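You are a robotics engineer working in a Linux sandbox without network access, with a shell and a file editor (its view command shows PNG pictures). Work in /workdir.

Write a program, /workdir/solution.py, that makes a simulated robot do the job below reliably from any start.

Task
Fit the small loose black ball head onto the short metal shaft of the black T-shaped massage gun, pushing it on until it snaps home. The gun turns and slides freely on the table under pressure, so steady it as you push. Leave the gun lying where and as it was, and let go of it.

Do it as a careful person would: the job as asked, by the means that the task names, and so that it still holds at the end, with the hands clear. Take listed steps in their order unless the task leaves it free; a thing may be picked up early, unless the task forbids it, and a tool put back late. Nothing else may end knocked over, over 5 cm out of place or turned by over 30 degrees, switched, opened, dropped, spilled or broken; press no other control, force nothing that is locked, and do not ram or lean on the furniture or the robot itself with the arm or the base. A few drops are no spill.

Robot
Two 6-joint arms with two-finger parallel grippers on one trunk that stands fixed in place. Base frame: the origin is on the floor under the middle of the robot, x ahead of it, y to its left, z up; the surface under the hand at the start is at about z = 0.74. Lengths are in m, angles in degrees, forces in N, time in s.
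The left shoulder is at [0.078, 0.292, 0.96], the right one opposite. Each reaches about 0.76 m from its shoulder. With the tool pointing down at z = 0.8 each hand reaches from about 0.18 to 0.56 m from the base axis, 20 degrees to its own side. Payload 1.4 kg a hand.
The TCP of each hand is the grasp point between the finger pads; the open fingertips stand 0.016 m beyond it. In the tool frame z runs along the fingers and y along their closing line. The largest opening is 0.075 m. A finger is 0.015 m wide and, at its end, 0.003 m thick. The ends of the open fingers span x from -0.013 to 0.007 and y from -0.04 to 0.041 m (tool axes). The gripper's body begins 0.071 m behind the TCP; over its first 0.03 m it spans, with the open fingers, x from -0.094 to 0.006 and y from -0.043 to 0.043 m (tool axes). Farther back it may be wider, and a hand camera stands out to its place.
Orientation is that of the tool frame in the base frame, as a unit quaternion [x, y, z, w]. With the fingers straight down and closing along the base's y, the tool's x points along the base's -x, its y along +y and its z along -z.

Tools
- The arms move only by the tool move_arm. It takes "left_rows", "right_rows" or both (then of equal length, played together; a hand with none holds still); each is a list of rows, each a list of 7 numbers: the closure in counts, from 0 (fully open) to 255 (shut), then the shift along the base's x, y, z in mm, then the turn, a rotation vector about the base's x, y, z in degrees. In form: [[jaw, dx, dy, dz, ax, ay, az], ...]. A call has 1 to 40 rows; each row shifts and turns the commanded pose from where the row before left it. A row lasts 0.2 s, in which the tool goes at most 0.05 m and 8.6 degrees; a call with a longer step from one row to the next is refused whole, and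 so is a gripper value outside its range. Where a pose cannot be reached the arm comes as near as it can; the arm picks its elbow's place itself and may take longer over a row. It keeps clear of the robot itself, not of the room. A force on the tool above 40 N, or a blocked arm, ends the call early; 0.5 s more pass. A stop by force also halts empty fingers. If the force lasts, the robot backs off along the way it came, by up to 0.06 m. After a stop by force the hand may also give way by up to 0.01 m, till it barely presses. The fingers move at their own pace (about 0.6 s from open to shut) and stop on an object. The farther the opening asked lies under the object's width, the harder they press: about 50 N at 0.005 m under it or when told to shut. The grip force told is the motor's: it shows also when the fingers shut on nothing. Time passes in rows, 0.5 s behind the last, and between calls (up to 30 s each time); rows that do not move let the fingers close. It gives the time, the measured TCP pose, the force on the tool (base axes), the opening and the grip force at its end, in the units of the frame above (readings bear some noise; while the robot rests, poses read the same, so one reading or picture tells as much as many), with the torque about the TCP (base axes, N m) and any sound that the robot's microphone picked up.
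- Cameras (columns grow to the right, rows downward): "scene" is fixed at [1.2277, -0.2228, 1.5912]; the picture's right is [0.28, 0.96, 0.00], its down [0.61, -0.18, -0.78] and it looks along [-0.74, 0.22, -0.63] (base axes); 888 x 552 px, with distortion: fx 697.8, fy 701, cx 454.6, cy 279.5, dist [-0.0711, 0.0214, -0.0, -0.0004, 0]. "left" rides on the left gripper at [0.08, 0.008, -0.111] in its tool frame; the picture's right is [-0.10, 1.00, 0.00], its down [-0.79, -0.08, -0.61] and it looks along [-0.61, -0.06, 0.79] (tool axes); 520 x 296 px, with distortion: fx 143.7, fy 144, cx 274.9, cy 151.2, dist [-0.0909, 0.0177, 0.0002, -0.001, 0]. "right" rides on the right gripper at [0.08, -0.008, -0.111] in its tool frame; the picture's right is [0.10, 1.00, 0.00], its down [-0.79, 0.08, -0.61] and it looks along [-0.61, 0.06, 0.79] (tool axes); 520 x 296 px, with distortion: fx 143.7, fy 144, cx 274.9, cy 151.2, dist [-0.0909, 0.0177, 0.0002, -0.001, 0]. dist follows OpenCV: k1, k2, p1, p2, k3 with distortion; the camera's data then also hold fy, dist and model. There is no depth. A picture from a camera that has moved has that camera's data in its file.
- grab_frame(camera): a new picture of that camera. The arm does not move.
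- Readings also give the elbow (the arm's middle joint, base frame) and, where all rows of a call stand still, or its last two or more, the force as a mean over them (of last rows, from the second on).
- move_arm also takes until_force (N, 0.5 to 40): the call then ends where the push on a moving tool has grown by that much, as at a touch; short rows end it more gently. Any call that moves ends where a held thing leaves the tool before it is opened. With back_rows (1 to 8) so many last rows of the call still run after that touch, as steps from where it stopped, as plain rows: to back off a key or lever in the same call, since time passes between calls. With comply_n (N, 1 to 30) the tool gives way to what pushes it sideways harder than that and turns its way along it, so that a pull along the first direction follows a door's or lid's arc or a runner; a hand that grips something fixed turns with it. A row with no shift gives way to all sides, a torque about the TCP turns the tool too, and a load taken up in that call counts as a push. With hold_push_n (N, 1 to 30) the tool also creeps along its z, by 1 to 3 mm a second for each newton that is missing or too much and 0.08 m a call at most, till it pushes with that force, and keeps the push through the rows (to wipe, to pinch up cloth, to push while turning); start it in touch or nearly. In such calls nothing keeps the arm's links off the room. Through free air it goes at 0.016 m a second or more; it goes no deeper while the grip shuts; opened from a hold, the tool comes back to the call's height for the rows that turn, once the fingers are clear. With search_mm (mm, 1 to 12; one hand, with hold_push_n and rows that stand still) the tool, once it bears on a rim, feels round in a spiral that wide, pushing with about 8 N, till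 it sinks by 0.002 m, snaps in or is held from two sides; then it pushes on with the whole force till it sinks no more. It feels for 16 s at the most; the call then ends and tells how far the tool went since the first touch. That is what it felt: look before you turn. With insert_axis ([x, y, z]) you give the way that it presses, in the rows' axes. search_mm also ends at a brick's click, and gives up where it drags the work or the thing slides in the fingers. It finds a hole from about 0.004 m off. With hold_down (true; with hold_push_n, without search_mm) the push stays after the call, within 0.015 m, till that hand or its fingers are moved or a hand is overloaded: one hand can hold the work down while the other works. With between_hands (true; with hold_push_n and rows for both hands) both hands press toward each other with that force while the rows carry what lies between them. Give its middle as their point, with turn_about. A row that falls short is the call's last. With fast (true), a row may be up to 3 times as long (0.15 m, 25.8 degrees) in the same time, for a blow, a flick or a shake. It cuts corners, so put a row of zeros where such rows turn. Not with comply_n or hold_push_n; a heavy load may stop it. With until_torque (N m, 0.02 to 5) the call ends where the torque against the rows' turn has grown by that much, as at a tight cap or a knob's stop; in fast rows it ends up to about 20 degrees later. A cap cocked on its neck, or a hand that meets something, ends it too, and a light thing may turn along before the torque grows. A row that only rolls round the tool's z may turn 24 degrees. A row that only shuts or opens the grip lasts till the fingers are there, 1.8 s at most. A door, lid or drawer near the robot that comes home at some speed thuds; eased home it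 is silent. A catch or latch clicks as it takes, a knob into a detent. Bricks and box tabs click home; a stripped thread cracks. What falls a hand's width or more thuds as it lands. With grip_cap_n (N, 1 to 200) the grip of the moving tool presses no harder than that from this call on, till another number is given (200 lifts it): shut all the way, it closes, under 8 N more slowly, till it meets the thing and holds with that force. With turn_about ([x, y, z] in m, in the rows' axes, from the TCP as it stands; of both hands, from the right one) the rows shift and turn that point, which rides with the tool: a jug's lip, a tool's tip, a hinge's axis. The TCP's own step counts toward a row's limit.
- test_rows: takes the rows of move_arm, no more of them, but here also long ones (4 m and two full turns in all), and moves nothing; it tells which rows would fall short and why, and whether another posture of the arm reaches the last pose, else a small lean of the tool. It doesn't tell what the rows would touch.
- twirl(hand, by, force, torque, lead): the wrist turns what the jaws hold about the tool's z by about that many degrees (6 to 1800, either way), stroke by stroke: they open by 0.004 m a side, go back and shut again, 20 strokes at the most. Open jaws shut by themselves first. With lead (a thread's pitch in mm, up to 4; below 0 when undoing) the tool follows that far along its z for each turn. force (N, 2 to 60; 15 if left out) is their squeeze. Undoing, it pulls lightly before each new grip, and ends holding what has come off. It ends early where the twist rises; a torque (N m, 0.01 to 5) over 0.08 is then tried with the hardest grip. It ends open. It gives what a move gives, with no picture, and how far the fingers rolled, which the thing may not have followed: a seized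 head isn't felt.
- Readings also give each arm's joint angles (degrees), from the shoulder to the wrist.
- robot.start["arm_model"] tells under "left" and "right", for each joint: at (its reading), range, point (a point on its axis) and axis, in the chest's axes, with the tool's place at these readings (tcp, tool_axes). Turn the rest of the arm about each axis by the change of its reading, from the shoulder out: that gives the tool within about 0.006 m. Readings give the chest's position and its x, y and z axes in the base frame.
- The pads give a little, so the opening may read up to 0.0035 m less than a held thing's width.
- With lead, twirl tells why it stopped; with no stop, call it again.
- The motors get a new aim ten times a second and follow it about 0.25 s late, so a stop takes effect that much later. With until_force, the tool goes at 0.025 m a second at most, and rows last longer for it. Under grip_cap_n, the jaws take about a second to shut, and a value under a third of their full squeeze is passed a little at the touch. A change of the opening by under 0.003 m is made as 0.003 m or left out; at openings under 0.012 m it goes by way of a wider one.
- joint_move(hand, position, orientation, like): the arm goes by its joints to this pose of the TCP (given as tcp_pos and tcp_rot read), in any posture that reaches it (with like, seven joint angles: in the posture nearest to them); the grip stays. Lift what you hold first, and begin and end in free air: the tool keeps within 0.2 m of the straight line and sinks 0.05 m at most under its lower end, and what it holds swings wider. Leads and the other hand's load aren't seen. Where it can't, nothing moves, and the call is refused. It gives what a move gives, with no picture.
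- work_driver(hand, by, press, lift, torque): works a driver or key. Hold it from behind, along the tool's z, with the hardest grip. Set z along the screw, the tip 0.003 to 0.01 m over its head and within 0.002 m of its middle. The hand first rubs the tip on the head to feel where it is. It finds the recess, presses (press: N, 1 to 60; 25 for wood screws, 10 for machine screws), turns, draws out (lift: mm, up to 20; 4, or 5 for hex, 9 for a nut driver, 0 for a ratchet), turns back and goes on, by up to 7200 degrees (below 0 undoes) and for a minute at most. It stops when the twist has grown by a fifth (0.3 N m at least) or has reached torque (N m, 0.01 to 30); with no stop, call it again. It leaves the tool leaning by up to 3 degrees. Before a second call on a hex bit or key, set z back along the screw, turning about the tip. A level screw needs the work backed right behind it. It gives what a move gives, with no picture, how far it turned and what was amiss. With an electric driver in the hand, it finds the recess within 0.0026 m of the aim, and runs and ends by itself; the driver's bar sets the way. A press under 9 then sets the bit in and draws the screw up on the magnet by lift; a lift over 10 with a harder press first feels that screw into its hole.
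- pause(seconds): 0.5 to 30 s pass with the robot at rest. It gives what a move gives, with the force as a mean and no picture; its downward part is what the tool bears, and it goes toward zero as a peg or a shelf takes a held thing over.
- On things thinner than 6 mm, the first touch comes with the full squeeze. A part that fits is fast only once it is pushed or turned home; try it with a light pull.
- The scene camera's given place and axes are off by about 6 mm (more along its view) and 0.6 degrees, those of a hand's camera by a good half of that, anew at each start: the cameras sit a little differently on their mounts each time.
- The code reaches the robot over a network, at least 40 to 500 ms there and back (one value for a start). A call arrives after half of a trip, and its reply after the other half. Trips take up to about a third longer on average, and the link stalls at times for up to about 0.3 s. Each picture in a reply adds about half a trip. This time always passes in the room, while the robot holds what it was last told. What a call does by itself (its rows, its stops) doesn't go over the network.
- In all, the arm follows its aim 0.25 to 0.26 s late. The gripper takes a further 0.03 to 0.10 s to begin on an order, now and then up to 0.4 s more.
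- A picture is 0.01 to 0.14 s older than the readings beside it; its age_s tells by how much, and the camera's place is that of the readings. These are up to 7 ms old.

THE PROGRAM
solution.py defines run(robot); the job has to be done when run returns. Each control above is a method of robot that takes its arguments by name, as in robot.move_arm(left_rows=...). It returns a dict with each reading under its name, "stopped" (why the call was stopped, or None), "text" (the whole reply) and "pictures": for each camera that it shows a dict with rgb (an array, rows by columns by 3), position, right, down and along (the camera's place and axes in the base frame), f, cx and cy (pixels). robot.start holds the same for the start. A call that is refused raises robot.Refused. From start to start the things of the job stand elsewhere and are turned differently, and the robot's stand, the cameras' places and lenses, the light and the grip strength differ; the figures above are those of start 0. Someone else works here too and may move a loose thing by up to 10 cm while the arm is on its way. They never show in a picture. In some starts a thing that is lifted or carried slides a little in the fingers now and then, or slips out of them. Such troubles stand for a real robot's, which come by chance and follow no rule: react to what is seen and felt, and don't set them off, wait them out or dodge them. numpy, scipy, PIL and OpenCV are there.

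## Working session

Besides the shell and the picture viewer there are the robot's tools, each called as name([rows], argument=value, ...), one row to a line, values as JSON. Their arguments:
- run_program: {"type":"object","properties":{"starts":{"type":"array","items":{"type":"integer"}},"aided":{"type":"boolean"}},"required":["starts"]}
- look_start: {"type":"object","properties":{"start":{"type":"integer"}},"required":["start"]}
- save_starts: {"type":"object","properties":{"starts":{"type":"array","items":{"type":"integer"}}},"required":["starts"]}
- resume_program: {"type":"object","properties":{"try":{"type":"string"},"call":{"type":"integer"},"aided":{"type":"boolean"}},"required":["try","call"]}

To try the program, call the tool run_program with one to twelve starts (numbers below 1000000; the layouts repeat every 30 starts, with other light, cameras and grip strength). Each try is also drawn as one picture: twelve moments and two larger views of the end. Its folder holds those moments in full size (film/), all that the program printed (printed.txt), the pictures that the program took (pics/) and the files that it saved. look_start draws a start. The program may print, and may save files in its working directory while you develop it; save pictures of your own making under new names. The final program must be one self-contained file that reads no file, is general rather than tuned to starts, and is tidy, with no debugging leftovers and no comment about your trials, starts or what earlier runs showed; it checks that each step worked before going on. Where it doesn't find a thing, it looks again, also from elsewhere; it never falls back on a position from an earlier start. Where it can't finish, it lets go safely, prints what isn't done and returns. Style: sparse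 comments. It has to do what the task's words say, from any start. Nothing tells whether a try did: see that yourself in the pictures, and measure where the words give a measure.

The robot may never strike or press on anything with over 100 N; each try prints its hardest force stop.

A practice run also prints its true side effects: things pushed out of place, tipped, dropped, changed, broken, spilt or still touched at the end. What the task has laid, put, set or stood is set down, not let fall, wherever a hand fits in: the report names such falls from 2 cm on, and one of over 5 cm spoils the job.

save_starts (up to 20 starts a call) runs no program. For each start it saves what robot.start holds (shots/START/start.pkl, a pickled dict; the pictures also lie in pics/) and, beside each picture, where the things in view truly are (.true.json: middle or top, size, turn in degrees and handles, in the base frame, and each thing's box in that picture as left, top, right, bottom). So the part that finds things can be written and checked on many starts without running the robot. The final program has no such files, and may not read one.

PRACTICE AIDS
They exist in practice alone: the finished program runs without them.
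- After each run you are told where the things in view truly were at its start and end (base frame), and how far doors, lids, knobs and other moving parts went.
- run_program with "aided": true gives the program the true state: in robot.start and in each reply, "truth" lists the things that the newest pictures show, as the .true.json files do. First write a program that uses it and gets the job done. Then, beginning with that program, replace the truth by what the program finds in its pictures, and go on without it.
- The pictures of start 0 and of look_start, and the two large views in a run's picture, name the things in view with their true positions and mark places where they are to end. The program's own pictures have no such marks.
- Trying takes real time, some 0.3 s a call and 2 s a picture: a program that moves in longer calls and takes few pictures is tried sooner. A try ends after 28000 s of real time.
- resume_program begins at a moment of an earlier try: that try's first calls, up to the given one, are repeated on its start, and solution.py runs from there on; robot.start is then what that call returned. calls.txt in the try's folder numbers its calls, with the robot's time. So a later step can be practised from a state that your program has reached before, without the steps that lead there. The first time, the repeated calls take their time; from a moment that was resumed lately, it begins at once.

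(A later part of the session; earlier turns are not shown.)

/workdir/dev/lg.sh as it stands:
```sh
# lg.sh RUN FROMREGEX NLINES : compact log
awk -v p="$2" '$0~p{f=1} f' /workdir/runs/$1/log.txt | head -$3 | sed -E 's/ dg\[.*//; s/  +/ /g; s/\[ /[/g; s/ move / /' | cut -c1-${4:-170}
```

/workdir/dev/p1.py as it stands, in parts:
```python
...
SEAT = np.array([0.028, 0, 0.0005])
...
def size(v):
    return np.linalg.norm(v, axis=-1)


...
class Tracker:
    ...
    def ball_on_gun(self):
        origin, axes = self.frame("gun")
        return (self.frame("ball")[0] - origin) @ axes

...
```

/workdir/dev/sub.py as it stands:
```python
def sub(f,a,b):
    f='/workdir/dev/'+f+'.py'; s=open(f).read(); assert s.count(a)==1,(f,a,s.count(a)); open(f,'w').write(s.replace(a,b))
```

run_program(starts=[103,107,111,112,113,114,115,116], aided=true)

```text
start 103: the program ran to its end; ended at 130 s after 76 calls; force stops 0; side effects: none; picture: runs/051_start103/film.png
truly, at the start (base frame, m): massage gun middle [0.343, 0.124, 0.76], turned -116.0 degrees; ball head middle [0.37, -0.11, 0.755], turned -90.0 degrees; inner tier steel tube middle [0.567, 0.502, 0.951], turned -164.0 degrees; panel sleeve middle [0.566, 0.506, 0.951], turned -164.0 degrees; mate cup middle [0.558, -0.267, 0.788], turned -90.0 degrees; flat side panel middle [0.615, 0.219, 0.74], its own corners [[0.508, 0.277, 0.74], [0.507, 0.165, 0.74], [0.721, 0.161, 0.74], [0.723, 0.273, 0.74]], 100% lying open; inner tier side panel middle [0.566, 0.506, 0.85], its own corners [[0.55, 0.56, 0.758], [0.582, 0.452, 0.758], [0.582, 0.452, 0.942], [0.55, 0.56, 0.942]], 5% lying open; phone middle [0.647, -0.12, 0.79], turned -130.0 degrees; flask cup middle [0.558, -0.365, 0.972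], turned -70.0 degrees; vacuum flask middle [0.558, -0.365, 0.857], turned -70.0 degrees; flat side panel middle [0.676, 0.211, 0.741], its own corners [[0.572, 0.273, 0.741], [0.565, 0.162, 0.741], [0.78, 0.149, 0.74], [0.787, 0.26, 0.74]], 100% lying open; panel sleeve middle [0.566, 0.506, 0.748], turned -164.0 degrees; middle tier steel tube middle [0.519, 0.667, 0.951], turned -164.0 degrees; panel sleeve middle [0.518, 0.671, 0.951], turned -164.0 degrees; carton lid middle [0.733, -0.188, 0.795], turned to -0.0 degrees (shut 0.0, open 170.0)
truly, at the end (base frame, m): massage gun middle [0.343, 0.124, 0.76], turned -115.0 degrees; ball head middle [0.354, 0.036, 0.761], turned -111.0 degrees; flat side panel middle [0.615, 0.219, 0.74], its own corners [[0.508, 0.277, 0.74], [0.507, 0.165, 0.74], [0.721, 0.161, 0.74], [0.723, 0.273, 0.74]], 100% lying open; flat side panel middle [0.676, 0.211, 0.741], its own corners [[0.572, 0.273, 0.741], [0.565, 0.162, 0.741], [0.78, 0.149, 0.74], [0.787, 0.26, 0.74]], 100% lying open; phone middle [0.647, -0.12, 0.79], turned -130.0 degrees; mate cup middle [0.558, -0.267, 0.788], turned -90.0 degrees; inner tier steel tube middle [0.567, 0.502, 0.748], turned -164.0 degrees; panel sleeve middle [0.566, 0.506, 0.748], turned -164.0 degrees
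truly, parts that move: carton lid turns from 0 (shut) to 170 (open) degrees: -0 at the start, -0 to -0 on the way, -0 at the end

start 107: the program ran to its end; ended at 185 s after 138 calls; force stops 0; side effects: none; picture: runs/051_start107/film.png
truly, at the start (base frame, m): massage gun middle [0.399, 0.15, 0.76], turned 2.0 degrees; ball head middle [0.47, -0.06, 0.755], turned -90.0 degrees; mate cup middle [0.658, -0.217, 0.788], turned -90.0 degrees; flat side panel middle [0.715, 0.269, 0.74], its own corners [[0.608, 0.327, 0.74], [0.607, 0.215, 0.74], [0.821, 0.211, 0.74], [0.823, 0.323, 0.74]], 100% lying open
truly, at the end (base frame, m): massage gun middle [0.397, 0.148, 0.76], turned 0.0 degrees; ball head middle [0.471, 0.195, 0.761], turned -162.0 degrees; inner tier side panel middle [0.666, 0.556, 0.85], its own corners [[0.65, 0.61, 0.758], [0.682, 0.502, 0.758], [0.682, 0.502, 0.942], [0.65, 0.61, 0.942]], 5% lying open; inner tier steel tube middle [0.667, 0.552, 0.748], turned -164.0 degrees; panel sleeve middle [0.666, 0.556, 0.748], turned -164.0 degrees; flat side panel middle [0.715, 0.269, 0.74], its own corners [[0.608, 0.327, 0.74], [0.607, 0.215, 0.74], [0.821, 0.211, 0.74], [0.823, 0.323, 0.74]], 100% lying open; panel sleeve middle [0.666, 0.556, 0.951], turned -164.0 degrees; middle tier steel tube middle [0.619, 0.717, 0.748], turned -164.0 degrees; middle tier side panel middle [0.618, 0.721, 0.85], its own corners [[0.602, 0.775, 0.758], [0.634, 0.667, 0.758], [0.634, 0.667, 0.942], [0.602, 0.775, 0.942]], 6% lying open; flat side panel middle [0.776, 0.261, 0.741], its own corners [[0.672, 0.323, 0.741], [0.665, 0.212, 0.741], [0.88, 0.199, 0.74], [0.887, 0.31, 0.74]], 100% lying open; panel sleeve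 middle [0.618, 0.721, 0.748], turned -164.0 degrees
truly, parts that move: carton lid turns from 0 (shut) to 170 (open) degrees: -0 at the start, -0 to -0 on the way, -0 at the end

start 111: the program ran to its end; ended at 226 s after 195 calls; force stops 0; side effects: none; picture: runs/051_start111/film.png
truly, at the start (base frame, m): massage gun middle [0.425, 0.162, 0.76], turned -83.0 degrees; ball head middle [0.42, -0.11, 0.755], turned -90.0 degrees; mate cup middle [0.608, -0.267, 0.788], turned -90.0 degrees; flask cup middle [0.608, -0.365, 0.972], turned -70.0 degrees; panel sleeve middle [0.616, 0.506, 0.951], turned -164.0 degrees; flat side panel middle [0.665, 0.219, 0.74], its own corners [[0.558, 0.277, 0.74], [0.557, 0.165, 0.74], [0.771, 0.161, 0.74], [0.773, 0.273, 0.74]], 100% lying open; vacuum flask middle [0.608, -0.365, 0.857], turned -70.0 degrees; phone middle [0.697, -0.12, 0.79], turned -130.0 degrees; inner tier side panel middle [0.616, 0.506, 0.85], its own corners [[0.6, 0.56, 0.758], [0.632, 0.452, 0.758], [0.632, 0.452, 0.942], [0.6, 0.56, 0.942]], 5% lying open
truly, at the end (base frame, m): massage gun middle [0.425, 0.162, 0.76], turned -84.0 degrees; ball head middle [0.48, 0.094, 0.761], turned -42.0 degrees; flat side panel middle [0.665, 0.219, 0.74], its own corners [[0.558, 0.277, 0.74], [0.557, 0.165, 0.74], [0.771, 0.161, 0.74], [0.773, 0.273, 0.74]], 100% lying open; inner tier side panel middle [0.616, 0.506, 0.85], its own corners [[0.6, 0.56, 0.758], [0.632, 0.452, 0.758], [0.632, 0.452, 0.942], [0.6, 0.56, 0.942]], 5% lying open; inner tier steel tube middle [0.617, 0.502, 0.748], turned -164.0 degrees; panel sleeve middle [0.616, 0.506, 0.748], turned -164.0 degrees; phone middle [0.697, -0.12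, 0.79], turned -130.0 degrees; flat side panel middle [0.726, 0.211, 0.741], its own corners [[0.622, 0.273, 0.741], [0.615, 0.162, 0.741], [0.83, 0.149, 0.74], [0.837, 0.26, 0.74]], 100% lying open; loose steel tube middle [0.779, 0.004, 0.745], turned -90.0 degrees; loose steel tube middle [0.791, -0.022, 0.745], turned -92.0 degrees; loose steel tube middle [0.82, -0.01, 0.745], turned -92.0 degrees; loose steel tube middle [0.825, -0.042, 0.745], turned -92.0 degrees; carton lid middle [0.783, -0.188, 0.795], turned to -0.0 degrees (shut 0.0, open 170.0); middle tier side panel middle [0.568, 0.671, 0.85], its own corners [[0.552, 0.725, 0.758], [0.584, 0.617, 0.758], [0.584, 0.617, 0.942], [0.552, 0.725, 0.942]], 6% lying open; green carton middle [0.783, -0.188, 0.767], turned -129.0 degrees; panel sleeve middle [0.568, 0.671, 0.748], turned -164.0 degrees
truly, parts that move: carton lid turns from 0 (shut) to 170 (open) degrees: -0 at the start, -0 to -0 on the way, -0 at the end

start 112: the program ran to its end; ended at 94 s after 62 calls; force stops 0; side effects: none; picture: runs/051_start112/film.png
truly, at the start (base frame, m): massage gun middle [0.448, 0.161, 0.76], turned -89.0 degrees; ball head middle [0.42, -0.06, 0.755], turned -90.0 degrees; mate cup middle [0.608, -0.217, 0.788], turned -90.0 degrees; flask cup middle [0.608, -0.315, 0.972], turned -70.0 degrees; vacuum flask middle [0.608, -0.315, 0.857], turned -70.0 degrees; phone middle [0.697, -0.07, 0.79], turned -130.0 degrees; flat side panel middle [0.665, 0.269, 0.74], its own corners [[0.559, 0.327, 0.74], [0.557, 0.215, 0.74], [0.772, 0.211, 0.74], [0.774, 0.323, 0.74]], 100% lying open; inner tier steel tube middle [0.617, 0.552, 0.951], turned -164.0 degrees; panel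 sleeve middle [0.616, 0.556, 0.951], turned -164.0 degrees; inner tier side panel middle [0.616, 0.556, 0.85], its own corners [[0.6, 0.61, 0.758], [0.632, 0.502, 0.758], [0.632, 0.502, 0.942], [0.6, 0.61, 0.942]], 5% lying open
truly, at the end (base frame, m): massage gun middle [0.447, 0.161, 0.76], turned -89.0 degrees; ball head middle [0.496, 0.088, 0.761], turned -82.0 degrees; phone middle [0.697, -0.07, 0.79], turned -130.0 degrees; mate cup middle [0.608, -0.217, 0.788], turned -90.0 degrees; flat side panel middle [0.665, 0.269, 0.74], its own corners [[0.559, 0.327, 0.74], [0.557, 0.215, 0.74], [0.772, 0.211, 0.74], [0.774, 0.323, 0.74]], 100% lying open; loose steel tube middle [0.779, 0.053, 0.745], turned -90.0 degrees; carton lid middle [0.783, -0.138, 0.795], turned to -0.0 degrees (shut 0.0, open 170.0); flat side panel middle [0.726, 0.261, 0.741], its own corners [[0.622, 0.323, 0.741], [0.615, 0.212, 0.741], [0.83, 0.198, 0.74], [0.837, 0.31, 0.74]], 100% lying open; loose steel tube middle [0.791, 0.028, 0.745], turned -92.0 degrees; vacuum flask middle [0.608, -0.315, 0.857], turned -70.0 degrees; green carton middle [0.783, -0.138, 0.767], turned -130.0 degrees; inner tier side panel middle [0.616, 0.556, 0.85], its own corners [[0.6, 0.61, 0.758], [0.632, 0.502, 0.758], [0.632, 0.502, 0.942], [0.6, 0.61, 0.942]], 5% lying open; loose steel tube middle [0.825, 0.008, 0.745], turned -92.0 degrees; loose steel tube middle [0.82, 0.04, 0.745], turned -92.0 degrees; flask cup middle [0.608, -0.315, 0.972], turned -70.0 degrees; panel sleeve middle [0.616, 0.556, 0.748], turned -164.0 degrees
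truly, parts that move: carton lid turns from 0 (shut) to 170 (open) degrees: -0 at the start, -0 to -0 on the way, -0 at the end

start 113: the program ran to its end; ended at 118 s after 82 calls; force stops 0; side effects: none; picture: runs/051_start113/film.png
truly, at the start (base frame, m): massage gun middle [0.342, 0.153, 0.76], turned 135.0 degrees; ball head middle [0.42, -0.06, 0.755], turned -90.0 degrees; flat side panel middle [0.665, 0.269, 0.74], its own corners [[0.559, 0.327, 0.74], [0.557, 0.215, 0.74], [0.772, 0.211, 0.74], [0.774, 0.323, 0.74]], 100% lying open; flask cup middle [0.608, -0.315, 0.972], turned -70.0 degrees; flat side panel middle [0.726, 0.261, 0.741], its own corners [[0.622, 0.323, 0.741], [0.615, 0.212, 0.741], [0.83, 0.198, 0.74], [0.837, 0.31, 0.74]], 100% lying open; mate cup middle [0.608, -0.217, 0.788], turned -90.0 degrees
truly, at the end (base frame, m): massage gun middle [0.343, 0.15, 0.76], turned 135.0 degrees; ball head middle [0.257, 0.17, 0.761], turned -17.0 degrees; flat side panel middle [0.665, 0.269, 0.74], its own corners [[0.559, 0.327, 0.74], [0.557, 0.215, 0.74], [0.772, 0.211, 0.74], [0.774, 0.323, 0.74]], 100% lying open; mate cup middle [0.608, -0.217, 0.788], turned -90.0 degrees; phone middle [0.697, -0.07, 0.79], turned -130.0 degrees; inner tier side panel middle [0.616, 0.556, 0.85], its own corners [[0.6, 0.61, 0.758], [0.632, 0.502, 0.758], [0.632, 0.502, 0.942], [0.6, 0.61, 0.942]], 5% lying open; flat side panel middle [0.726, 0.261, 0.741], its own corners [[0.622, 0.323, 0.741], [0.615, 0.212, 0.741], [0.83, 0.198, 0.74], [0.837, 0.31, 0.74]], 100% lying open; inner tier steel tube middle [0.617, 0.552, 0.748], turned -164.0 degrees
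truly, parts that move: carton lid turns from 0 (shut) to 170 (open) degrees: -0 at the start, -0 to -0 on the way, -0 at the end

start 114: the program ran to its end; ended at 111 s after 85 calls; force stops 0; side effects: none; picture: runs/051_start114/film.png
truly, at the start (base frame, m): massage gun middle [0.464, 0.203, 0.76], turned -7.0 degrees; ball head middle [0.42, -0.06, 0.755], turned -90.0 degrees; inner tier steel tube middle [0.617, 0.552, 0.951], turned -164.0 degrees; panel sleeve middle [0.616, 0.556, 0.951], turned -164.0 degrees; flat side panel middle [0.665, 0.269, 0.74], its own corners [[0.558, 0.327, 0.74], [0.557, 0.215, 0.74], [0.771, 0.211, 0.74], [0.773, 0.323, 0.74]], 100% lying open; inner tier side panel middle [0.616, 0.556, 0.85], its own corners [[0.6, 0.61, 0.758], [0.632, 0.502, 0.758], [0.632, 0.502, 0.942], [0.6, 0.61, 0.942]], 5% lying open; panel sleeve middle [0.616, 0.556, 0.748], turned -164.0 degrees; flat side panel middle [0.726, 0.261, 0.741], its own corners [[0.622, 0.323, 0.741], [0.615, 0.212, 0.741], [0.83, 0.199, 0.74], [0.837, 0.31, 0.74]], 100% lying open; mate cup middle [0.608, -0.217, 0.788], turned -90.0 degrees; flask cup middle [0.608, -0.315, 0.972], turned -70.0 degrees
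truly, at the end (base frame, m): massage gun middle [0.464, 0.203, 0.76], turned -7.0 degrees; ball head middle [0.544, 0.24, 0.761], turned -31.0 degrees; phone middle [0.697, -0.07, 0.79], turned -130.0 degrees; mate cup middle [0.608, -0.217, 0.788], turned -90.0 degrees; vacuum flask middle [0.608, -0.315, 0.857], turned -70.0 degrees; flask cup middle [0.608, -0.315, 0.972], turned -70.0 degrees; carton lid middle [0.783, -0.138, 0.795], turned to -0.0 degrees (shut 0.0, open 170.0); flat side panel middle [0.665, 0.269, 0.74], its own corners [[0.558, 0.327, 0.74], [0.557, 0.215, 0.74], [0.771, 0.211, 0.74], [0.773, 0.323, 0.74]], 100% lying open; loose steel tube middle [0.779, 0.054, 0.745], turned -90.0 degrees; loose steel tube middle [0.791, 0.028, 0.745], turned -92.0 degrees; green carton middle [0.783, -0.138, 0.767], turned -129.0 degrees; loose steel tube middle [0.825, 0.008, 0.745], turned -92.0 degrees; loose steel tube middle [0.82, 0.04, 0.745], turned -92.0 degrees; inner tier side panel middle [0.616, 0.556, 0.85], its own corners [[0.6, 0.61, 0.758], [0.632, 0.502, 0.758], [0.632, 0.502, 0.942], [0.6, 0.61, 0.942]], 5% lying open; flat side panel middle [0.726, 0.261, 0.741], its own corners [[0.622, 0.323, 0.741], [0.615, 0.212, 0.741], [0.83, 0.199, 0.74], [0.837, 0.31, 0.74]], 100% lying open; inner tier steel tube middle [0.617, 0.552, 0.951], turned -164.0 degrees
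truly, parts that move: carton lid turns from 0 (shut) to 170 (open) degrees: -0 at the start, -0 to -0 on the way, -0 at the end

start 115: the program ran to its end; ended at 152 s after 129 calls; force stops 0; side effects: none; picture: runs/051_start115/film.png
truly, at the start (base frame, m): massage gun middle [0.348, 0.03, 0.76], turned 143.0 degrees; ball head middle [0.42, -0.11, 0.755], turned -90.0 degrees; flask cup middle [0.608, -0.365, 0.972], turned -70.0 degrees; mate cup middle [0.608, -0.267, 0.788], turned -90.0 degrees; vacuum flask middle [0.608, -0.365, 0.857], turned -70.0 degrees; flat side panel middle [0.665, 0.219, 0.74], its own corners [[0.559, 0.277, 0.74], [0.557, 0.165, 0.74], [0.772, 0.161, 0.74], [0.774, 0.273, 0.74]], 100% lying open
truly, at the end (base frame, m): massage gun middle [0.349, 0.028, 0.76], turned 143.0 degrees; ball head middle [0.261, 0.036, 0.761], turned -12.0 degrees; flat side panel middle [0.665, 0.219, 0.74], its own corners [[0.559, 0.277, 0.74], [0.557, 0.165, 0.74], [0.772, 0.161, 0.74], [0.774, 0.273, 0.74]], 100% lying open; mate cup middle [0.608, -0.267, 0.788], turned -90.0 degrees; phone middle [0.697, -0.12, 0.79], turned -130.0 degrees; flat side panel middle [0.726, 0.211, 0.741], its own corners [[0.622, 0.273, 0.741], [0.615, 0.162, 0.741], [0.83, 0.148, 0.74], [0.837, 0.26, 0.74]], 100% lying open; inner tier side panel middle [0.616, 0.506, 0.85], its own corners [[0.6, 0.56, 0.758], [0.632, 0.452, 0.758], [0.632, 0.452, 0.942], [0.6, 0.56, 0.942]], 5% lying open
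truly, parts that move: carton lid turns from 0 (shut) to 170 (open) degrees: -0 at the start, -0 to -0 on the way, -0 at the end

start 116: the program ran to its end; ended at 150 s after 106 calls; force stops 0; side effects: none; picture: runs/051_start116/film.png
truly, at the start (base frame, m): massage gun middle [0.496, 0.076, 0.76], turned 10.0 degrees; ball head middle [0.42, -0.11, 0.755], turned -90.0 degrees; flat side panel middle [0.665, 0.219, 0.74], its own corners [[0.559, 0.277, 0.74], [0.557, 0.165, 0.74], [0.772, 0.161, 0.74], [0.774, 0.273, 0.74]], 100% lying open; inner tier steel tube middle [0.617, 0.502, 0.951], turned -164.0 degrees; panel sleeve middle [0.616, 0.506, 0.951], turned -164.0 degrees; flat side panel middle [0.726, 0.211, 0.741], its own corners [[0.622, 0.273, 0.741], [0.615, 0.162, 0.741], [0.83, 0.148, 0.74], [0.837, 0.26, 0.74]], 100% lying open; inner tier side panel middle [0.616, 0.506, 0.85], its own corners [[0.6, 0.56, 0.758], [0.632, 0.452, 0.758], [0.632, 0.452, 0.942], [0.6, 0.56, 0.942]], 5% lying open; flask cup middle [0.608, -0.365, 0.972], turned -70.0 degrees
truly, at the end (base frame, m): massage gun middle [0.496, 0.074, 0.76], turned 10.0 degrees; ball head middle [0.561, 0.133, 0.761], turned -141.0 degrees; flat side panel middle [0.665, 0.219, 0.74], its own corners [[0.559, 0.277, 0.74], [0.557, 0.165, 0.74], [0.772, 0.161, 0.74], [0.774, 0.273, 0.74]], 100% lying open; flat side panel middle [0.726, 0.211, 0.741], its own corners [[0.622, 0.273, 0.741], [0.615, 0.162, 0.741], [0.83, 0.148, 0.74], [0.837, 0.26, 0.74]], 100% lying open; phone middle [0.697, -0.12, 0.79], turned -130.0 degrees; inner tier steel tube middle [0.617, 0.502, 0.748], turned -164.0 degrees; inner tier side panel middle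 [0.616, 0.506, 0.85], its own corners [[0.6, 0.56, 0.758], [0.632, 0.452, 0.758], [0.632, 0.452, 0.942], [0.6, 0.56, 0.942]], 5% lying open; loose steel tube middle [0.779, 0.003, 0.745], turned -90.0 degrees; panel sleeve middle [0.616, 0.506, 0.748], turned -164.0 degrees; loose steel tube middle [0.791, -0.022, 0.745], turned -92.0 degrees; inner tier steel tube middle [0.617, 0.502, 0.951], turned -164.0 degrees; panel sleeve middle [0.616, 0.506, 0.951], turned -164.0 degrees; loose steel tube middle [0.82, -0.01, 0.745], turned -92.0 degrees; mate cup middle [0.608, -0.267, 0.788], turned -90.0 degrees; loose steel tube middle [0.825, -0.042, 0.745], turned -92.0 degrees
truly, parts that move: carton lid turns from 0 (shut) to 170 (open) degrees: -0 at the start, -0 to -0 on the way, -0 at the end
```

```bash
cd /workdir; python dev/sum.py 051 | cut -c1-220 | head -40; cat /tmp/t25.txt
```

```text
103 1.60 left [-60. -45.] 90/-30/0 fit 156/15/0 np2 err[-0.3 1.1 0.6] tilt1/1 tries1 SNAP@b [0.7 0. regrips0 dist 0mm/0 gun 0mm/1 top0 76 124.7 (([29.1, 0.2, 0. ]), 1) HOME
107 2.26 left [-95.5 -0.8] 183/25/7 fit 178/-29/-1 slide[0 0 80] np2 err[0.2 0. -0.4] tilt2/1 tries1 SNAP@press 7 17 regrips1 dist 0mm/0 gun 3mm/-2 top1 138 182.4 (([28., 0., 0.]), 1) HOME
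111 0.97 right [-96. 0.] 0/-30/0 fit 192/-28/1 np2 err[0. 0.6 -0.5] tilt4/1 tries2 SNAP@press 7 17 regrips1 dist 0mm/0 gun 0mm/-1 top3 195 224.4 (([27.4, 0.6, 0. ]), 1) HOME
112 1.01 right [-96. 0.] 0/-30/0 fit 196/-28/1 np2 err[-0.3 -0.4 0.1] tilt1/1 tries1 SNAP@b [0.7 0. regrips0 dist 0mm/0 gun 1mm/0 top0 62 91.0 (([27.8, 0.7, 0. ]), 1) HOME
113 1.46 left [-60.8 -40.5] 92/15/8 fit 179/-28/-1 slide[44 -45 -40] np2 err[1.2 -1.5 -1.3] tilt2/2 tries1 SNAP@b [0.7 0. regrips0 dist 0mm/0 gun 3mm/0 top2 82 115.7 (([29. , -0.3, 0. ]), 1) HOME
114 2.40 right [-96.8 0.8] 175/40/-6 fit 177/-18/1 slide[-30 -162 -60] np2 err[0.3 0.7 0.2] tilt2/1 tries1 SNAP@b [0.7 0. regrips0 dist 0mm/0 gun 0mm/0 top1 85 109.5 (([28.9, -0.5, 0. ]), 1) HOME
115 1.21 left [-60. -42.] 90/-0/0 fit 174/-30/0 slide[0 0 -60] np2 err[1.6 -0.8 -0.3] tilt2/1 tries1 SNAP@press 7 22 regrips1 dist 0mm/0 gun 2mm/0 top1 129 151.0 (([29.1, -0.4, 0. ]), 1) HOME
116 2.11 left [-96.4 0.8] 175/35/-7 fit 180/-30/-0 slide[-56 -34 80] np2 err[0.5 -0.7 0.7] tilt3/1 tries1 SNAP@b [0.7 0. regrips0 dist 0mm/0 gun 2mm/0 top2 106 147.8 (([28.3, -0.2, 0. ]), 1) HOME
0 r 1.9 [478. 157.] 2.4 2.2 2.2 2.0 2.0 2.3
1 r 0.7 [362.  52.] 0.7 0.7 0.7 1.5
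2 r 1.9 [305. 226.] 2.6(2.7) 2.4 2.0
3 r 0.8 [502.  64.] 2.5 1.9 1.0 0.8 1.6 2.0
4 r 2.9 [424. 182.] 2.9(3.3) 2.1 2.7(2.8) 2.4 2.6(2.7) 2.7(3.1)
5 l 0.2 [373.  91.] 0.7 0.2 0.2 0.2 0.1 0.8
6 r 1.4 [428. 156.] 2.0 2.0 1.8 1.4 1.1 1.3
7 r 1.2 [392. 126.] 2.4 2.1 2.3 2.2 1.1 1.5
8 r 3.0 [594. 132.] 3.2(3.6) 3.1(3.3) 1.9 2.8(3.1) 3.1(3.2) 3.2(3.5)
9 r 1.7 [499. 153.] 3.1(3.3) 2.1 1.8 1.3 1.9 3.1(3.1)
10 l 2.0 [372. 186.] 3.5(2.3) 2.4 1.9 1.9 3.0(1.9)
11 l 0.7 [442. 151.] 1.2 0.8 0.7 0.3 0.7 0.8
12 r 0.8 [429. 170.] 1.1 1.9 1.8 1.9 0.4 0.7
13 r 1.9 [370. 153.] 2.1 1.8 1.8 1.8 1.7 1.7
14 r 0.7 [362. 154.] 1.8 1.8 0.7 0.4 0.9
15 r 0.5 [319.  96.] 0.6 0.4 0.6 0.2
16 l 0.7 [410. 166.] 1.3 1.2 0.9 1.1 0.8 0.9
17 r 1.9 [361. 161.] 2.0 2.2 1.4 1.9
18 l 2.4 [561.  54.] inf(inf) inf(inf) 1.4 1.6 2.6(3.1)
19 r 1.3 [464. 115.] 1.9 1.8 1.6 1.5 1.9
20 l 1.7 [369.  53.] 2.1 1.4 1.4 2.1 1.7
21 r 1.7 [433. 201.] 1.9 1.8 1.0 0.8 0.9 1.8
22 r 1.7 [459. 199.] 2.1 1.9 1.9 1.0 0.8 1.6
23 l 1.3 [360. 118.] 1.1 1.7 1.2 1.2 1.6
24 r 2.2 [428. 220.] 2.3 2.4 2.3 2.1 1.9 2.1
25 l 2.0 [371.  -2.] 1.5 1.4 1.6
26 r 1.9 [456.  81.] 2.1 2.0 1.9 1.4 1.8 2.0
27 r 3.3 [600. 211.] 3.4(3.5) 3.4(3.4) 3.2(2.4) 3.1(2.2) 3.2(3.1) 3.3(3.4)
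28 r 1.3 [493. 108.] 1.9 1.7 1.0 0.7 0.7 1.9
29 r 1.9 [476. 150.] 2.0 2.0 1.9 1.8 1.8 1.9
```

```bash
cd /workdir; for s in 111 107 115; do echo "== $s"; awk '/^#/{if(name!="")printf "%s(%d) ", name, n; name=$2; n=0; next} /^ +[0-9]+ |^L/{n++} END{print ""}' runs/051_start$s/log.txt | sed 's/bring_ball/b/g; s/step_aside(0) //g; s/locate/loc/g' | cut -c1-700; done; bash dev/lg.sh 051_start111 'seek_shaft' 150 130 | grep -v '^L.*\(scene\|left\)' | awk 'NR>8' | sed -E 's/ p\[[^]]*\]//g; s/ tilt.*//' | head -70
```

```text
== 111
survey(5) take_both(0) fetch_ball(0) loc(1) loc(1) plan(0) close_in(16) loc(1) plan(0) close_in(17) slide_gun(0) fit_ball(4) b(2) seek_shaft(0) b(5) b(6) b(4) press(3) press(3) press(4) b(21) b(18) b(27) press(3) press(3) press(3) press(1) regrip_ball(24) press(3) press(3) press(1) press(1) release_ball(4) leave_gun(0) slide_gun(0) step_aside(4) release_gun(1) step_aside(1) clear_hands(0) step_aside(1) 
== 107
survey(5) take_both(0) fetch_ball(0) loc(1) loc(1) plan(0) close_in(22) loc(1) plan(0) close_in(11) slide_gun(0) step_aside(4) step_aside(3) fit_ball(4) b(2) seek_shaft(0) b(6) b(22) b(2) press(3) press(3) press(3) press(1) regrip_ball(15) press(3) press(3) press(1) press(1) release_ball(4) leave_gun(0) slide_gun(0) step_aside(4) step_aside(3) step_aside(3) release_gun(1) step_aside(1) clear_hands(0) step_aside(1) 
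== 115
survey(5) take_both(0) fetch_ball(0) loc(1) loc(1) plan(0) close_in(26) loc(1) plan(0) close_in(11) slide_gun(0) step_aside(3) fit_ball(4) b(2) seek_shaft(0) b(7) b(7) b(7) press(3) press(3) press(3) press(1) regrip_ball(15) press(3) press(3) press(3) press(1) press(1) release_ball(4) leave_gun(0) slide_gun(0) step_aside(4) step_aside(3) release_gun(1) step_aside(1) clear_hands(0) step_aside(1) 
 55 79.5 r4 F[-0.2 -1.4 2.6] g28.3 true[28.3 0.3 2. ] t6 
 56 80.9 r4 F[8.1 3.1 2.4] g28.3 true[28.3 0.3 1. ] t6 
L 57 right ss c1 g41/60 b46/46 est[28.1 0.3 0.3] true[28.3 0.3 1. ]
# bring_ball [0.7 0. 2.5] [1.8 1. 1.5]
 59 83.3 r4 F[7.6 2.8 2.1] g28.3 true[28.3 0.3 1. ] t6 
 60 84.7 r4 F[4.9 1.9 1.1] g28.3 true[28.3 0.3 2. ] t6 
L 61 right ss c1 g41/61 b46/46 est[28.4 0.2 1.6] true[28.3 0.3 2. ]
# press 3 0
 63 87.3 l5 F[-1.6 0.8 2.8] g41.4 r5 F[5.7 -0.9 1.6] g28.3 true[28.3 0.3 2. ] t6 
L 64 right ss c1 g42/61 b46/46 est[27.8 0.3 1.5] true[28.3 0.3 2. ]
# press 3 5
 66 90.2 l7 F[-3.6 -0.1 5.3] g41.4 r7 F[0.1 -2.8 5.9] g28.3 true[28.3 0.3 1. ] t6 
L 67 right ss c2 g41/61 b46/46 est[28. 0.1 1.1] true[28.3 0.3 1. ]
# press -6 0
 69 93.1 l7 F[-2.7 -3.4 4.9] g41.4 r7 F[-0.5 3.8 1.3] g28.3 true[29.3 0.2 2. ] t6 
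L 70 right ms c0 b54/54 est[34.7 3.4 1.8] true[29.3 0.2 2. ]
 72 95.5 l3 F[-2. -1.3 2.9] g41.4 true[29.3 0.2 2. ] t6 
# bring_ball [10. 2.5 1. ] [3. 2. 2.5]
L 73 right ss c3 g39/61 b48/48 est[29.3 0.2 2. ] true[29.3 0.2 2. ]
 76 98.6 r4 F[6.4 8.4 0.8] g28.3 true[29.3 0.2 2. ] t5 
 77 100.0 r4 F[-8. 1.6 1.6] g28.3 true[29.4 0.4 2. ] t4 
 78 101.5 r4 F[-5.4 3.1 2.4] g28.3 true[28.4 0.5 2. ] t4 
 79 102.9 r4 F[-8. 1.6 2.6] g28.3 true[28.4 0.5 2. ] t4 
 80 104.3 r4 F[-0.7 5. 2.8] g28.3 true[28.5 1.5 1. ] t4 
L 81 right ms c0 b56/56 est[37.4 0.2 1.1] true[28.5 1.5 1. ]
 84 107.2 r4 F[3.8 8.6 1.6] g28.3 true[29.3 0.2 2. ] t5 
 85 108.6 r4 F[-9.3 3.3 1.7] g28.3 true[28.5 1.5 2. ] t4 
L 86 right ms c0 b58/58 est[35.4 2.5 2.4] true[28.5 1.5 2. ]
 89 111.2 r4 F[-11.1 2.9 1.5] g28.3 true[29.4 0.4 2. ] t4 
 90 112.7 r4 F[-9.8 4.5 1.2] g28.3 true[29.4 0.4 3. ] t4 
L 91 right ss c16 g43/65 b52/52 est[29.4 -0. 5.9] true[29.4 0.4 3. ]
# bring_ball [0.7 2.5 -1.5] [1.8 1. 1.5]
 94 115.7 r4 F[-6.5 6. 1.6] g28.3 true[29.2 -0.8 2. ] t4 
 95 117.2 r4 F[-0.1 9.2 2.1] g28.3 true[29.3 0.2 1. ] t4 
 96 118.6 r4 F[2.6 10.1 2.4] g28.3 true[29.3 0.2 1. ] t4 
 97 120.0 r4 F[-0.6 9.8 3. ] g28.3 true[29.3 0.2 1. ] t4 
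 98 121.4 r4 F[0.2 9.9 3.2] g28.3 true[29.3 0.2 1. ] t4 
L 99 right ss c1 g43/63 b52/52 est[29.3 0.5 2.6] true[29.3 0.2 1. ]
 101 123.8 r4 F[0.6 9.5 4. ] g28.3 true[29.3 0.2 1. ] t4 
 102 125.2 r4 F[-6.4 5.2 4.9] g28.3 true[29.4 1.2 1. ] t5 
 103 126.6 r4 F[0.8 8.1 5.1] g28.3 true[29.4 1.2 1. ] t6 
L 104 right ss c11 g40/62 b48/48 est[29.1 0.9 2. ] true[29.4 1.2 1. ]
 106 129.1 r4 F[-2.5 6.4 6. ] g28.3 true[29.4 1. 1. ] t6 
L 107 right ss c7 g40/61 b48/48 est[29.1 0.9 2.1] true[29.4 1. 1. ]
 109 131.4 r4 F[-0.1 7.4 6.2] g28.3 true[29.4 1. 1. ] t6 
L 110 right ss c2 g39/61 b48/48 est[29.2 1. 1. ] true[29.4 1. 1. ]
# bring_ball [0.7 2.5 2.5] [1.8 1. 1.5]
 112 133.7 r4 F[-2. 6. 6.2] g28.3 true[29.3 -0. 1. ] t6 
 113 135.2 r4 F[-7.3 4. 6.2] g28.3 true[29.3 -0. 1. ] t7 
 114 136.6 r4 F[-4.5 5.2 5.5] g28.3 true[29.4 1. 1. ] t7 
 115 138.0 r4 F[-5.6 5. 5.2] g28.3 true[29.4 1. 1. ] t7 
 116 139.4 r4 F[-7.4 4.4 5. ] g28.3 true[29.4 1. 1. ] t7 
L 117 right ss c9 g39/61 b48/48 est[29.1 1.1 1.2] true[29.4 1. 1. ]
 119 141.7 r4 F[-8.3 4.2 5.2] g28.3 true[29.4 1. 1. ] t7 
 120 143.1 r4 F[-2.3 6.6 5.2] g28.3 true[29.5 2. 1. ] t7 
 121 144.6 r4 F[-6.7 4.9 4.9] g28.3 true[29.4 1. 1. ] t7 
 122 146.0 r4 F[1. 9. 4.3] g28.3 true[29.4 1. 1. ] t7 
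 123 147.4 r4 F[-11.4 2.8 4.3] g28.3 true[29.4 1. 1. ] t7 
L 124 right ss c10 g39/61 b48/48 est[29.2 1.1 1.5] true[29.4 1. 1. ]
 126 149.8 r4 F[-11.9 2.3 4.1] g28.3 true[29.4 1. 1. ] t7 
 127 151.2 r4 F[-13.1 1.9 3.9] g28.3 true[29.4 1. 1. ] t7 
 128 152.6 r4 F[1.3 8.5 4.4] g28.3 true[29.4 1. 1. ] t7 
 129 154.0 r4 F[-4.4 5.9 3.8] g28.3 true[29.4 1. 1. ] t7 
 130 155.4 r4 F[-10.7 2.8 3.9] g28.3 true[29.4 1. 1. ] t7 
L 131 right ss c4 g39/61 b48/48 est[29.3 1. 1.3] true[29.4 1. 1. ]
 133 157.9 r4 F[1.2 8.9 2.9] g28.3 true[30.2 -0.4 1. ] t7 
 134 159.4 r4 F[-3.9 6.2 3.1] g28.3 true[30.4 0.6 1. ] t7 
 135 160.8 r4 F[-10.5 2.7 3.4] g28.3 true[30.4 0.6 1. ] t7 
 136 162.2 r4 F[-13.2 1.6 2.8] g28.3 true[30.4 0.6 2. ] t7 
L 137 right ss c12 g39/61 b50/50 est[29.4 1.2 1.8] true[30.4 0.6 2. ]
```

```bash
cd /workdir/dev; cat t19.py; python t19.py 051_start111 70 71 81 2>&1 | cut -c1-200 | head -40; sed -n 1,60p replay.py
```

```text
"""t19.py RUN CALLS..: all fits made in these calls"""
import sys,pickle,os,numpy as np
exec(open(os.environ.get('P1','/workdir/dev/p1.py')).read())
np.set_printoptions(precision=1,suppress=True,linewidth=250,sign=' ')
C=list(map(int,sys.argv[2:])); _fit=Tracker.fit
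def fit(s,*a):
    r=_fit(s,*a)
    if n in C:
        b=s.state; s.state=a[3]; g0=s.ball_on_gun(); s.state=r[0]; print('   fit',n,a[0],a[4],f'c{r[2]:.0f}',{t:np.round(v,2).tolist() for t,v in r[3].items()},'guess',g0*1000,'->',s.ball_on_gun()*1000); s.state=b
    return r
Tracker.fit=fit
st,EV=pickle.load(open(f'runs/{sys.argv[1]}/events.pkl','rb')); k=Tracker(st)
for name,a,T,n,g in EV:
    if n>max(C): break
    if name=='follow' and n==0: continue
    if name in('see','follow'): k.gripped=set(g)
    r=getattr(k,name)(*a)
    if n>=min(C)-2 and name in('see','follow'): print(n,name,r,k.ball_on_gun()*1000)
Traceback (most recent call last):
  File "/workdir/dev/t19.py", line 12, in <module>
    st,EV=pickle.load(open(f'runs/{sys.argv[1]}/events.pkl','rb')); k=Tracker(st)
                      ~~~~^^^^^^^^^^^^^^^^^^^^^^^^^^^^^^^^^^^^^^^
FileNotFoundError: [Errno 2] No such file or directory: 'runs/051_start111/events.pkl'
"""replay.py [-v] RUNGLOB... : feed recorded events to the tracker in p1.py"""
import sys,pickle,glob,time,os,numpy as np
os.environ['OMP_NUM_THREADS']='1'
exec(open(os.environ.get('P1','/workdir/dev/p1.py')).read())
np.set_printoptions(precision=1,suppress=True,linewidth=250,sign=' ')
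_fit=Tracker.fit
def fit(s,*a):
    r=_fit(s,*a); s.fits=getattr(s,'fits',[])+[r]; return r
Tracker.fit=fit
V='-v' in sys.argv; N=[int(a[2:]) for a in sys.argv if a.startswith('-n')]
for d in [d for p in sys.argv[1:] if p[0]!='-' for d in sorted(glob.glob(f'/workdir/runs/{p}'))]:
    st,EV=pickle.load(open(d+'/events.pkl','rb')); k=Tracker(st); E=[]; t0=time.time(); miss=0; ns=0; Q=[]
    for name,a,T,n,g in EV:
        if N and n>N[0]: break
        if name=='follow' and n==0: continue
        if name in('see','follow'): k.gripped=set(g)
        k.fits=[]; r=getattr(k,name)(*a); k.last=([f[2:] for f in k.fits if f[0] is k.state]+[(0,{})])[0]
        if name=='see' and 'gun' in k.last[1]: Q.append((k.last[1]['gun'][0]/k.last[1]['gun'][1],k.last[0]))
        if name=='see' and 'massage gun' in T and 'ball head' in T:
            gn,b=T['massage gun'],T['ball head']; G=turn(gn['yaw']*DEG); t=np.array(gn['centre'])+G@[.046,.047,.001]
            true=(np.array(b['centre'])-t)@G*1000; e=k.ball_on_gun()*1000-true; f=k.frame('gun'); ns+=1
            miss+=sum(v=='missing' for v in r.values())
            if k.carrier==a[0] and size(true-[28,0,0])<30 and 'gun' in g: E.append(e)
            if V: print(f"{n:3d} {a[0][:5]:5s} {r['gun'][0]}{r['ball'][0]} c{k.last[0]:.0f}",' '.join(f'{t[0]}{v[0]*100:.0f}/{v[1]*100:.0f}' for t,v in k.last[1].items()),f'true{true} err{e} dg{(f[0]-t)*1000}{np.degrees(rotvec(f[1]@G.T))[2]:.1f}')
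    E=np.array(E).reshape(-1,3)
    print(os.path.basename(d),f'n{len(E)} missing{miss}',*(['mean',E.mean(0),'max',abs(E).max(0)] if len(E) else []),f'{(time.time()-t0)/ns:.2f}s gun{len(Q)}/{ns} share{np.mean(Q,0)[0]:.2f} clash{np.mean(Q,0)[1]:.1f}')
```

```bash
cd /workdir; python dev/t19.py 051_start111 70 71 81 2>&1 | cut -c1-200 | head -40
```

```text
68 see {'gun': 'seen', 'ball': 'seen'} [ 28.    0.1   1.2]
69 follow None [ 35.1   3.    2.3]
   fit 70 right 6 c76 {'gun': [0.14, 0.69], 'ball': [0.48, 0.48]} guess [25.3 -0.9  1.9] -> [27.9 -3.9  4.9]
   fit 70 right 18 c95 {'gun': [0.3, 0.74], 'ball': [0.46, 0.46]} guess [25.3 -0.9  1.9] -> [20.7 -1.   4.5]
   fit 70 right 6 c0 {'ball': [0.54, 0.54]} guess [ 34.6   3.5   5.9] -> [ 34.7   3.4   1.8]
70 see {'gun': 'missing', 'ball': 'seen'} [ 34.7   3.4   1.8]
   fit 71 left 6 c22 {'gun': [0.74, 0.86], 'ball': [0.1, 0.12]} guess [ 28.4   1.1   1.8] -> [31.9 -0.1 -1.3]
   fit 71 left 6 c5 {'gun': [0.74, 0.88]} guess [ 37.6   3.2   5.8] -> [ 36.2   2.3   2.1]
   fit 71 left 18 c5 {'gun': [0.74, 0.88]} guess [ 37.6   3.2   5.8] -> [ 36.2   2.4   2.2]
71 see {'gun': 'seen', 'ball': 'missing'} [ 36.2   2.4   2.2]
72 follow None [ 36.5   1.9   2.6]
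73 see {'gun': 'seen', 'ball': 'seen'} [ 29.3   0.2   2. ]
74 see {'gun': 'seen', 'ball': 'seen'} [ 29.3   0.3   1.7]
75 see {'gun': 'seen', 'ball': 'hidden'} [ 29.3   0.3   1.8]
76 follow None [32.  -0.8  2. ]
77 follow None [37.  -2.5  1.7]
78 follow None [37.3 -2.1  1.4]
79 follow None [37.4 -1.9  1.4]
80 follow None [ 37.8   0.1   1.3]
   fit 81 right 6 c0 {'ball': [0.56, 0.56]} guess [ 37.8   3.2   1.1] -> [ 37.4   0.2   1.1]
81 see {'gun': 'missing', 'ball': 'seen'} [ 37.4   0.2   1.1]
```

```bash
cd /workdir/dev; cp p1.py base_p1.py; cat > /tmp/e.py <<'EOF'
from sub import sub
sub('p1', '''            elif glimpsed or poor:
                dropped''', '''            elif not doubt and (clash > 20 or poor) and not set(glimpsed) - self.gripped:
                guess, doubt = guess if poor else state, True
            elif glimpsed or poor:
                dropped''')
sub('p1', '''            elif clash > 20 and not doubt:
                guess, doubt = state, True
''', '')
sub('p1', "score = np.where((fit > 0.55) & (shown > least)", "score = np.where((fit > (0.25 if thing in self.gripped else 0.55)) & (shown > least)")
EOF
PYTHONPATH=. python /tmp/e.py; cp p1.py alt_p1.py; cat > /tmp/e.py <<'EOF'
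from sub import sub
sub('alt_p1', '''        play = np.clip(0.4 * shift, 0.0001, 0.0006)
''', '''        caught = hand == self.carrier and size(self.ball_on_gun() - SEAT) < 0.004
        play = np.clip(0.4 * shift, 0.0001, 0.002 if caught else 0.0006)
''')
EOF
PYTHONPATH=. python /tmp/e.py; R="051_start1[01][157] 051_start103 049_start108 049_start59 046_start5[28] 046_start104"; (P1=base_p1.py python replay.py $R > /tmp/r0.txt; P1=alt_p1.py python replay.py $R > /tmp/r2.txt) & python replay.py $R > /tmp/r1.txt; wait; for i in 0 1 2; do cat /tmp/r$i.txt | sed -E 's/ +/ /g'; echo; done
```

```text
051_start107 n11 missing0 mean [ 0.2 -0.5 0.7] max [ 0.5 1.6 2.3] 0.59s gun70/70 share0.82 clash2.0
051_start111 n23 missing4 mean [ 0.9 0.2 -0. ] max [ 9. 3.2 2.9] 0.57s gun73/90 share0.79 clash3.6
051_start115 n9 missing0 mean [ 0.4 0.1 0. ] max [ 1.6 0.9 0.6] 0.39s gun62/62 share0.91 clash2.2
051_start103 n2 missing0 mean [-0.5 1.1 1. ] max [ 0.6 2. 1.6] 0.62s gun29/37 share0.92 clash2.0
049_start108 n9 missing2 mean [ 0.3 -0. 1.3] max [ 0.7 0.7 1.7] 0.52s gun53/62 share0.84 clash3.3
049_start59 n4 missing0 mean [ 0.7 0.4 2.7] max [ 1.5 0.9 4. ] 0.50s gun44/45 share0.76 clash2.0
046_start52 n10 missing0 mean [ 0.3 -0.5 1.4] max [ 0.8 2.7 2.9] 0.42s gun54/57 share0.78 clash3.0
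046_start58 n9 missing0 mean [ 0.4 -0.5 2.7] max [ 1.3 1.2 4.3] 0.48s gun51/53 share0.82 clash2.7
046_start104 n3 missing0 mean [-0.1 0.4 3.5] max [ 1.4 1.3 4.8] 0.51s gun29/34 share0.84 clash3.1

051_start107 n11 missing0 mean [ 0.1 -0.5 1.4] max [ 0.5 1.4 2.6] 0.65s gun69/70 share0.83 clash1.2
051_start111 n23 missing2 mean [ 0.3 0.2 0.1] max [ 10.6 2.4 3.3] 0.58s gun72/90 share0.78 clash3.7
051_start115 n9 missing0 mean [ 0.4 0.1 0. ] max [ 1.6 0.9 0.6] 0.39s gun62/62 share0.91 clash2.2
051_start103 n2 missing0 mean [-0.5 1.1 1. ] max [ 0.6 2. 1.6] 0.58s gun29/37 share0.92 clash2.0
049_start108 n9 missing1 mean [ 0.4 -0.1 1.2] max [ 0.7 0.7 1.6] 0.49s gun56/62 share0.82 clash2.8
049_start59 n4 missing0 mean [ 1.2 0.5 3.2] max [ 1.9 0.9 4.6] 0.49s gun45/45 share0.76 clash2.5
046_start52 n10 missing0 mean [ 0.2 -1.1 2.3] max [ 0.8 2.3 3.9] 0.45s gun57/57 share0.77 clash3.1
046_start58 n9 missing0 mean [ 0.3 -0.7 5.2] max [ 0.6 1.4 7.4] 0.49s gun50/53 share0.82 clash1.6
046_start104 n3 missing0 mean [-0.1 0.6 2. ] max [ 1.4 1.3 5.3] 0.59s gun29/34 share0.85 clash4.0

051_start107 n11 missing0 mean [ 0.1 -0.5 1.4] max [ 0.5 1.4 3.1] 0.51s gun69/70 share0.83 clash1.2
051_start111 n23 missing1 mean [ 0.5 0. 0.2] max [ 10.5 2.3 4.1] 0.42s gun77/90 share0.78 clash3.3
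051_start115 n9 missing0 mean [ 0.4 0.1 0. ] max [ 1.6 0.9 0.6] 0.30s gun62/62 share0.91 clash1.9
051_start103 n2 missing0 mean [-0.5 1.1 1. ] max [ 0.6 2. 1.6] 0.37s gun29/37 share0.92 clash2.0
049_start108 n9 missing1 mean [ 0.4 -0.1 1.1] max [ 0.7 0.7 1.6] 0.28s gun59/62 share0.80 clash3.0
049_start59 n4 missing0 mean [ 1.2 0.5 3.2] max [ 1.9 0.9 4.6] 0.35s gun45/45 share0.76 clash2.5
046_start52 n10 missing0 mean [ 0.2 -1.1 2.3] max [ 0.8 2.3 3.9] 0.26s gun57/57 share0.77 clash3.0
046_start58 n9 missing0 mean [ 0.3 -0.8 5.5] max [ 0.6 1.5 7.8] 0.44s gun50/53 share0.82 clash1.6
046_start104 n3 missing0 mean [-0.1 0.6 2. ] max [ 1.4 1.3 5.3] 0.48s gun29/34 share0.85 clash4.0
```

```bash
cd /workdir; cp dev/base_p1.py dev/p1.py; sed -n 1,40p dev/t7.py; python dev/replay.py -v 046_start58 | sed -E 's/ +/ /g; s/\[ /[/g' | awk '$1>44 && $1<80' | cut -c1-130
```

```text
import sys,pickle,numpy as np
exec(open('/workdir/dev/p1.py').read())
np.set_printoptions(precision=1,suppress=True,linewidth=250,sign=' ')
st,EV=pickle.load(open(f'runs/{sys.argv[1]}/events.pkl','rb')); k=Tracker(st); h=sys.argv[2]; show=list(map(int,sys.argv[4:])); ims=[]
for name,a,T,n,g in EV:
    if n>int(sys.argv[3]): break
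    if name=='follow' and n==0: continue
    if name in('see','follow'): k.gripped=set(g)
    getattr(k,name)(*a)
    if name=='see' and (a[0]==h or k.carrier==h):
        p,R=k.frame(h); e=k.pose_error(h,k.state); sd=np.sqrt(np.diag(k.cov))
        print(n,a[0][0],'err',e[:3]*1000,e[3:]/DEG,'sd',sd[POSE_ERROR[h]][:3]*1000,'mount',k.state[MOUNT_ERROR[h]]*1000,'bias %.2f'%k.state[EDGE_BIAS[h]],'ball',(k.frame('ball')[0]-p)@R*1000,'gun rp',k.state[3:5]/DEG, 'db',(k.frame('ball')[0]-T['ball head']['centre'])*1000 if T else '')
        if n in show and a[0]==h:
            v=View(a[1]); eye=k.eye(h,v,k.state); Z=4; im=cv2.resize((255*(v.rgb/255)**.6).astype(np.uint8),None,fx=Z,fy=Z,interpolation=cv2.INTER_CUBIC)
            for t in('gun','ball',h):
                for u in v.project(k.placed(t,k.outline(t,eye[0],k.state)[0],k.state),*eye): cv2.circle(im,tuple(np.rint((u+.5)*Z-.5).astype(int).tolist()),1,(255,0,0),-1)
            ims.append(im[:1000,300:1900])
if ims: cv2.imwrite('dev/v.png',np.vstack(ims)[...,::-1])
 47 right ss c1 g36/57 b54/54 true[36.7 -0.6 0. ] err[0.4 0.1 0.8] dg[-3.1 -0.3 -0.3]0.2
 48 left sh c0 g48/50 true[36.7 -0.6 0. ] err[0.4 0.1 0.7] dg[-3.1 -0.3 -0.2]0.2
 49 scene ss c2 g55/66 b29/29 true[36.7 -0.6 0. ] err[0.2 0.3 0.2] dg[-3.2 -0.3 -0.3]0.2
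 53 right ss c2 g49/71 b44/44 true[28.4 -0.6 -1. ] err[0.4 0.9 1.1] dg[-3.3 -0.4 -0.4]0.2
 54 left sh c0 g48/50 true[28.4 -0.6 -1. ] err[0.4 0.9 1. ] dg[-3.3 -0.3 -0.3]0.2
 60 right ss c3 g52/77 b44/44 true[27.6 0.7 2. ] err[1.3 -1.2 1.4] dg[-1.9 0.5 -0.4]1.2
 61 left sh c3 g48/51 true[27.6 0.7 2. ] err[1.3 -1.2 1.4] dg[-2. 0.7 -0.3]1.1
 63 right ss c1 g52/76 b44/44 true[27.4 -0.3 2. ] err[0.8 -0.1 1.9] dg[-2.3 1. -0.5]1.1
 64 left sh c0 g48/50 true[27.6 0.7 2. ] err[0.6 -1. 1.7] dg[-2.4 0.8 -0.4]1.1
 66 right ss c3 g55/78 b44/44 true[27.6 0.7 2. ] err[0.2 -0.9 2.7] dg[-2.5 0.5 -1.3]1.0
 67 left sh c1 g48/50 true[27.6 0.7 2. ] err[0.3 -0.9 2.5] dg[-2.6 0.6 -1.1]1.0
 69 right ss c16 g55/81 b46/46 true[28.6 0.4 2. ] err[0.2 -0.8 3.9] dg[-1.6 -1.9 -1.6]0.6
 70 left sh c9 g49/52 true[28.6 0.4 2. ] err[0.2 -0.8 3.7] dg[-2. -0.8 -1.6]0.7
 73 left sh c3 g44/47 true[27.6 0.7 1. ] err[0.4 -0.7 -0.5] dg[-1.8 -1.2 -1.4]0.8
 74 right ss c15 g55/78 b90/90 true[27.6 0.7 1. ] err[0.6 -0.8 3.1] dg[-2.5 0.3 -1.3]1.0
 75 right ss c0 g56/78 b90/90 true[27.6 0.7 1. ] err[0.6 -0.8 3.5] dg[-2.5 0.3 -1.4]1.0
 76 left sh c0 g45/47 true[27.6 0.7 1. ] err[0.6 -0.8 3.5] dg[-2.4 0.3 -1.3]1.0
 77 right ss c0 g54/78 b92/92 true[27.6 0.7 1. ] err[0.7 -0.8 3.7] dg[-2.4 0.4 -1.4]1.0
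```

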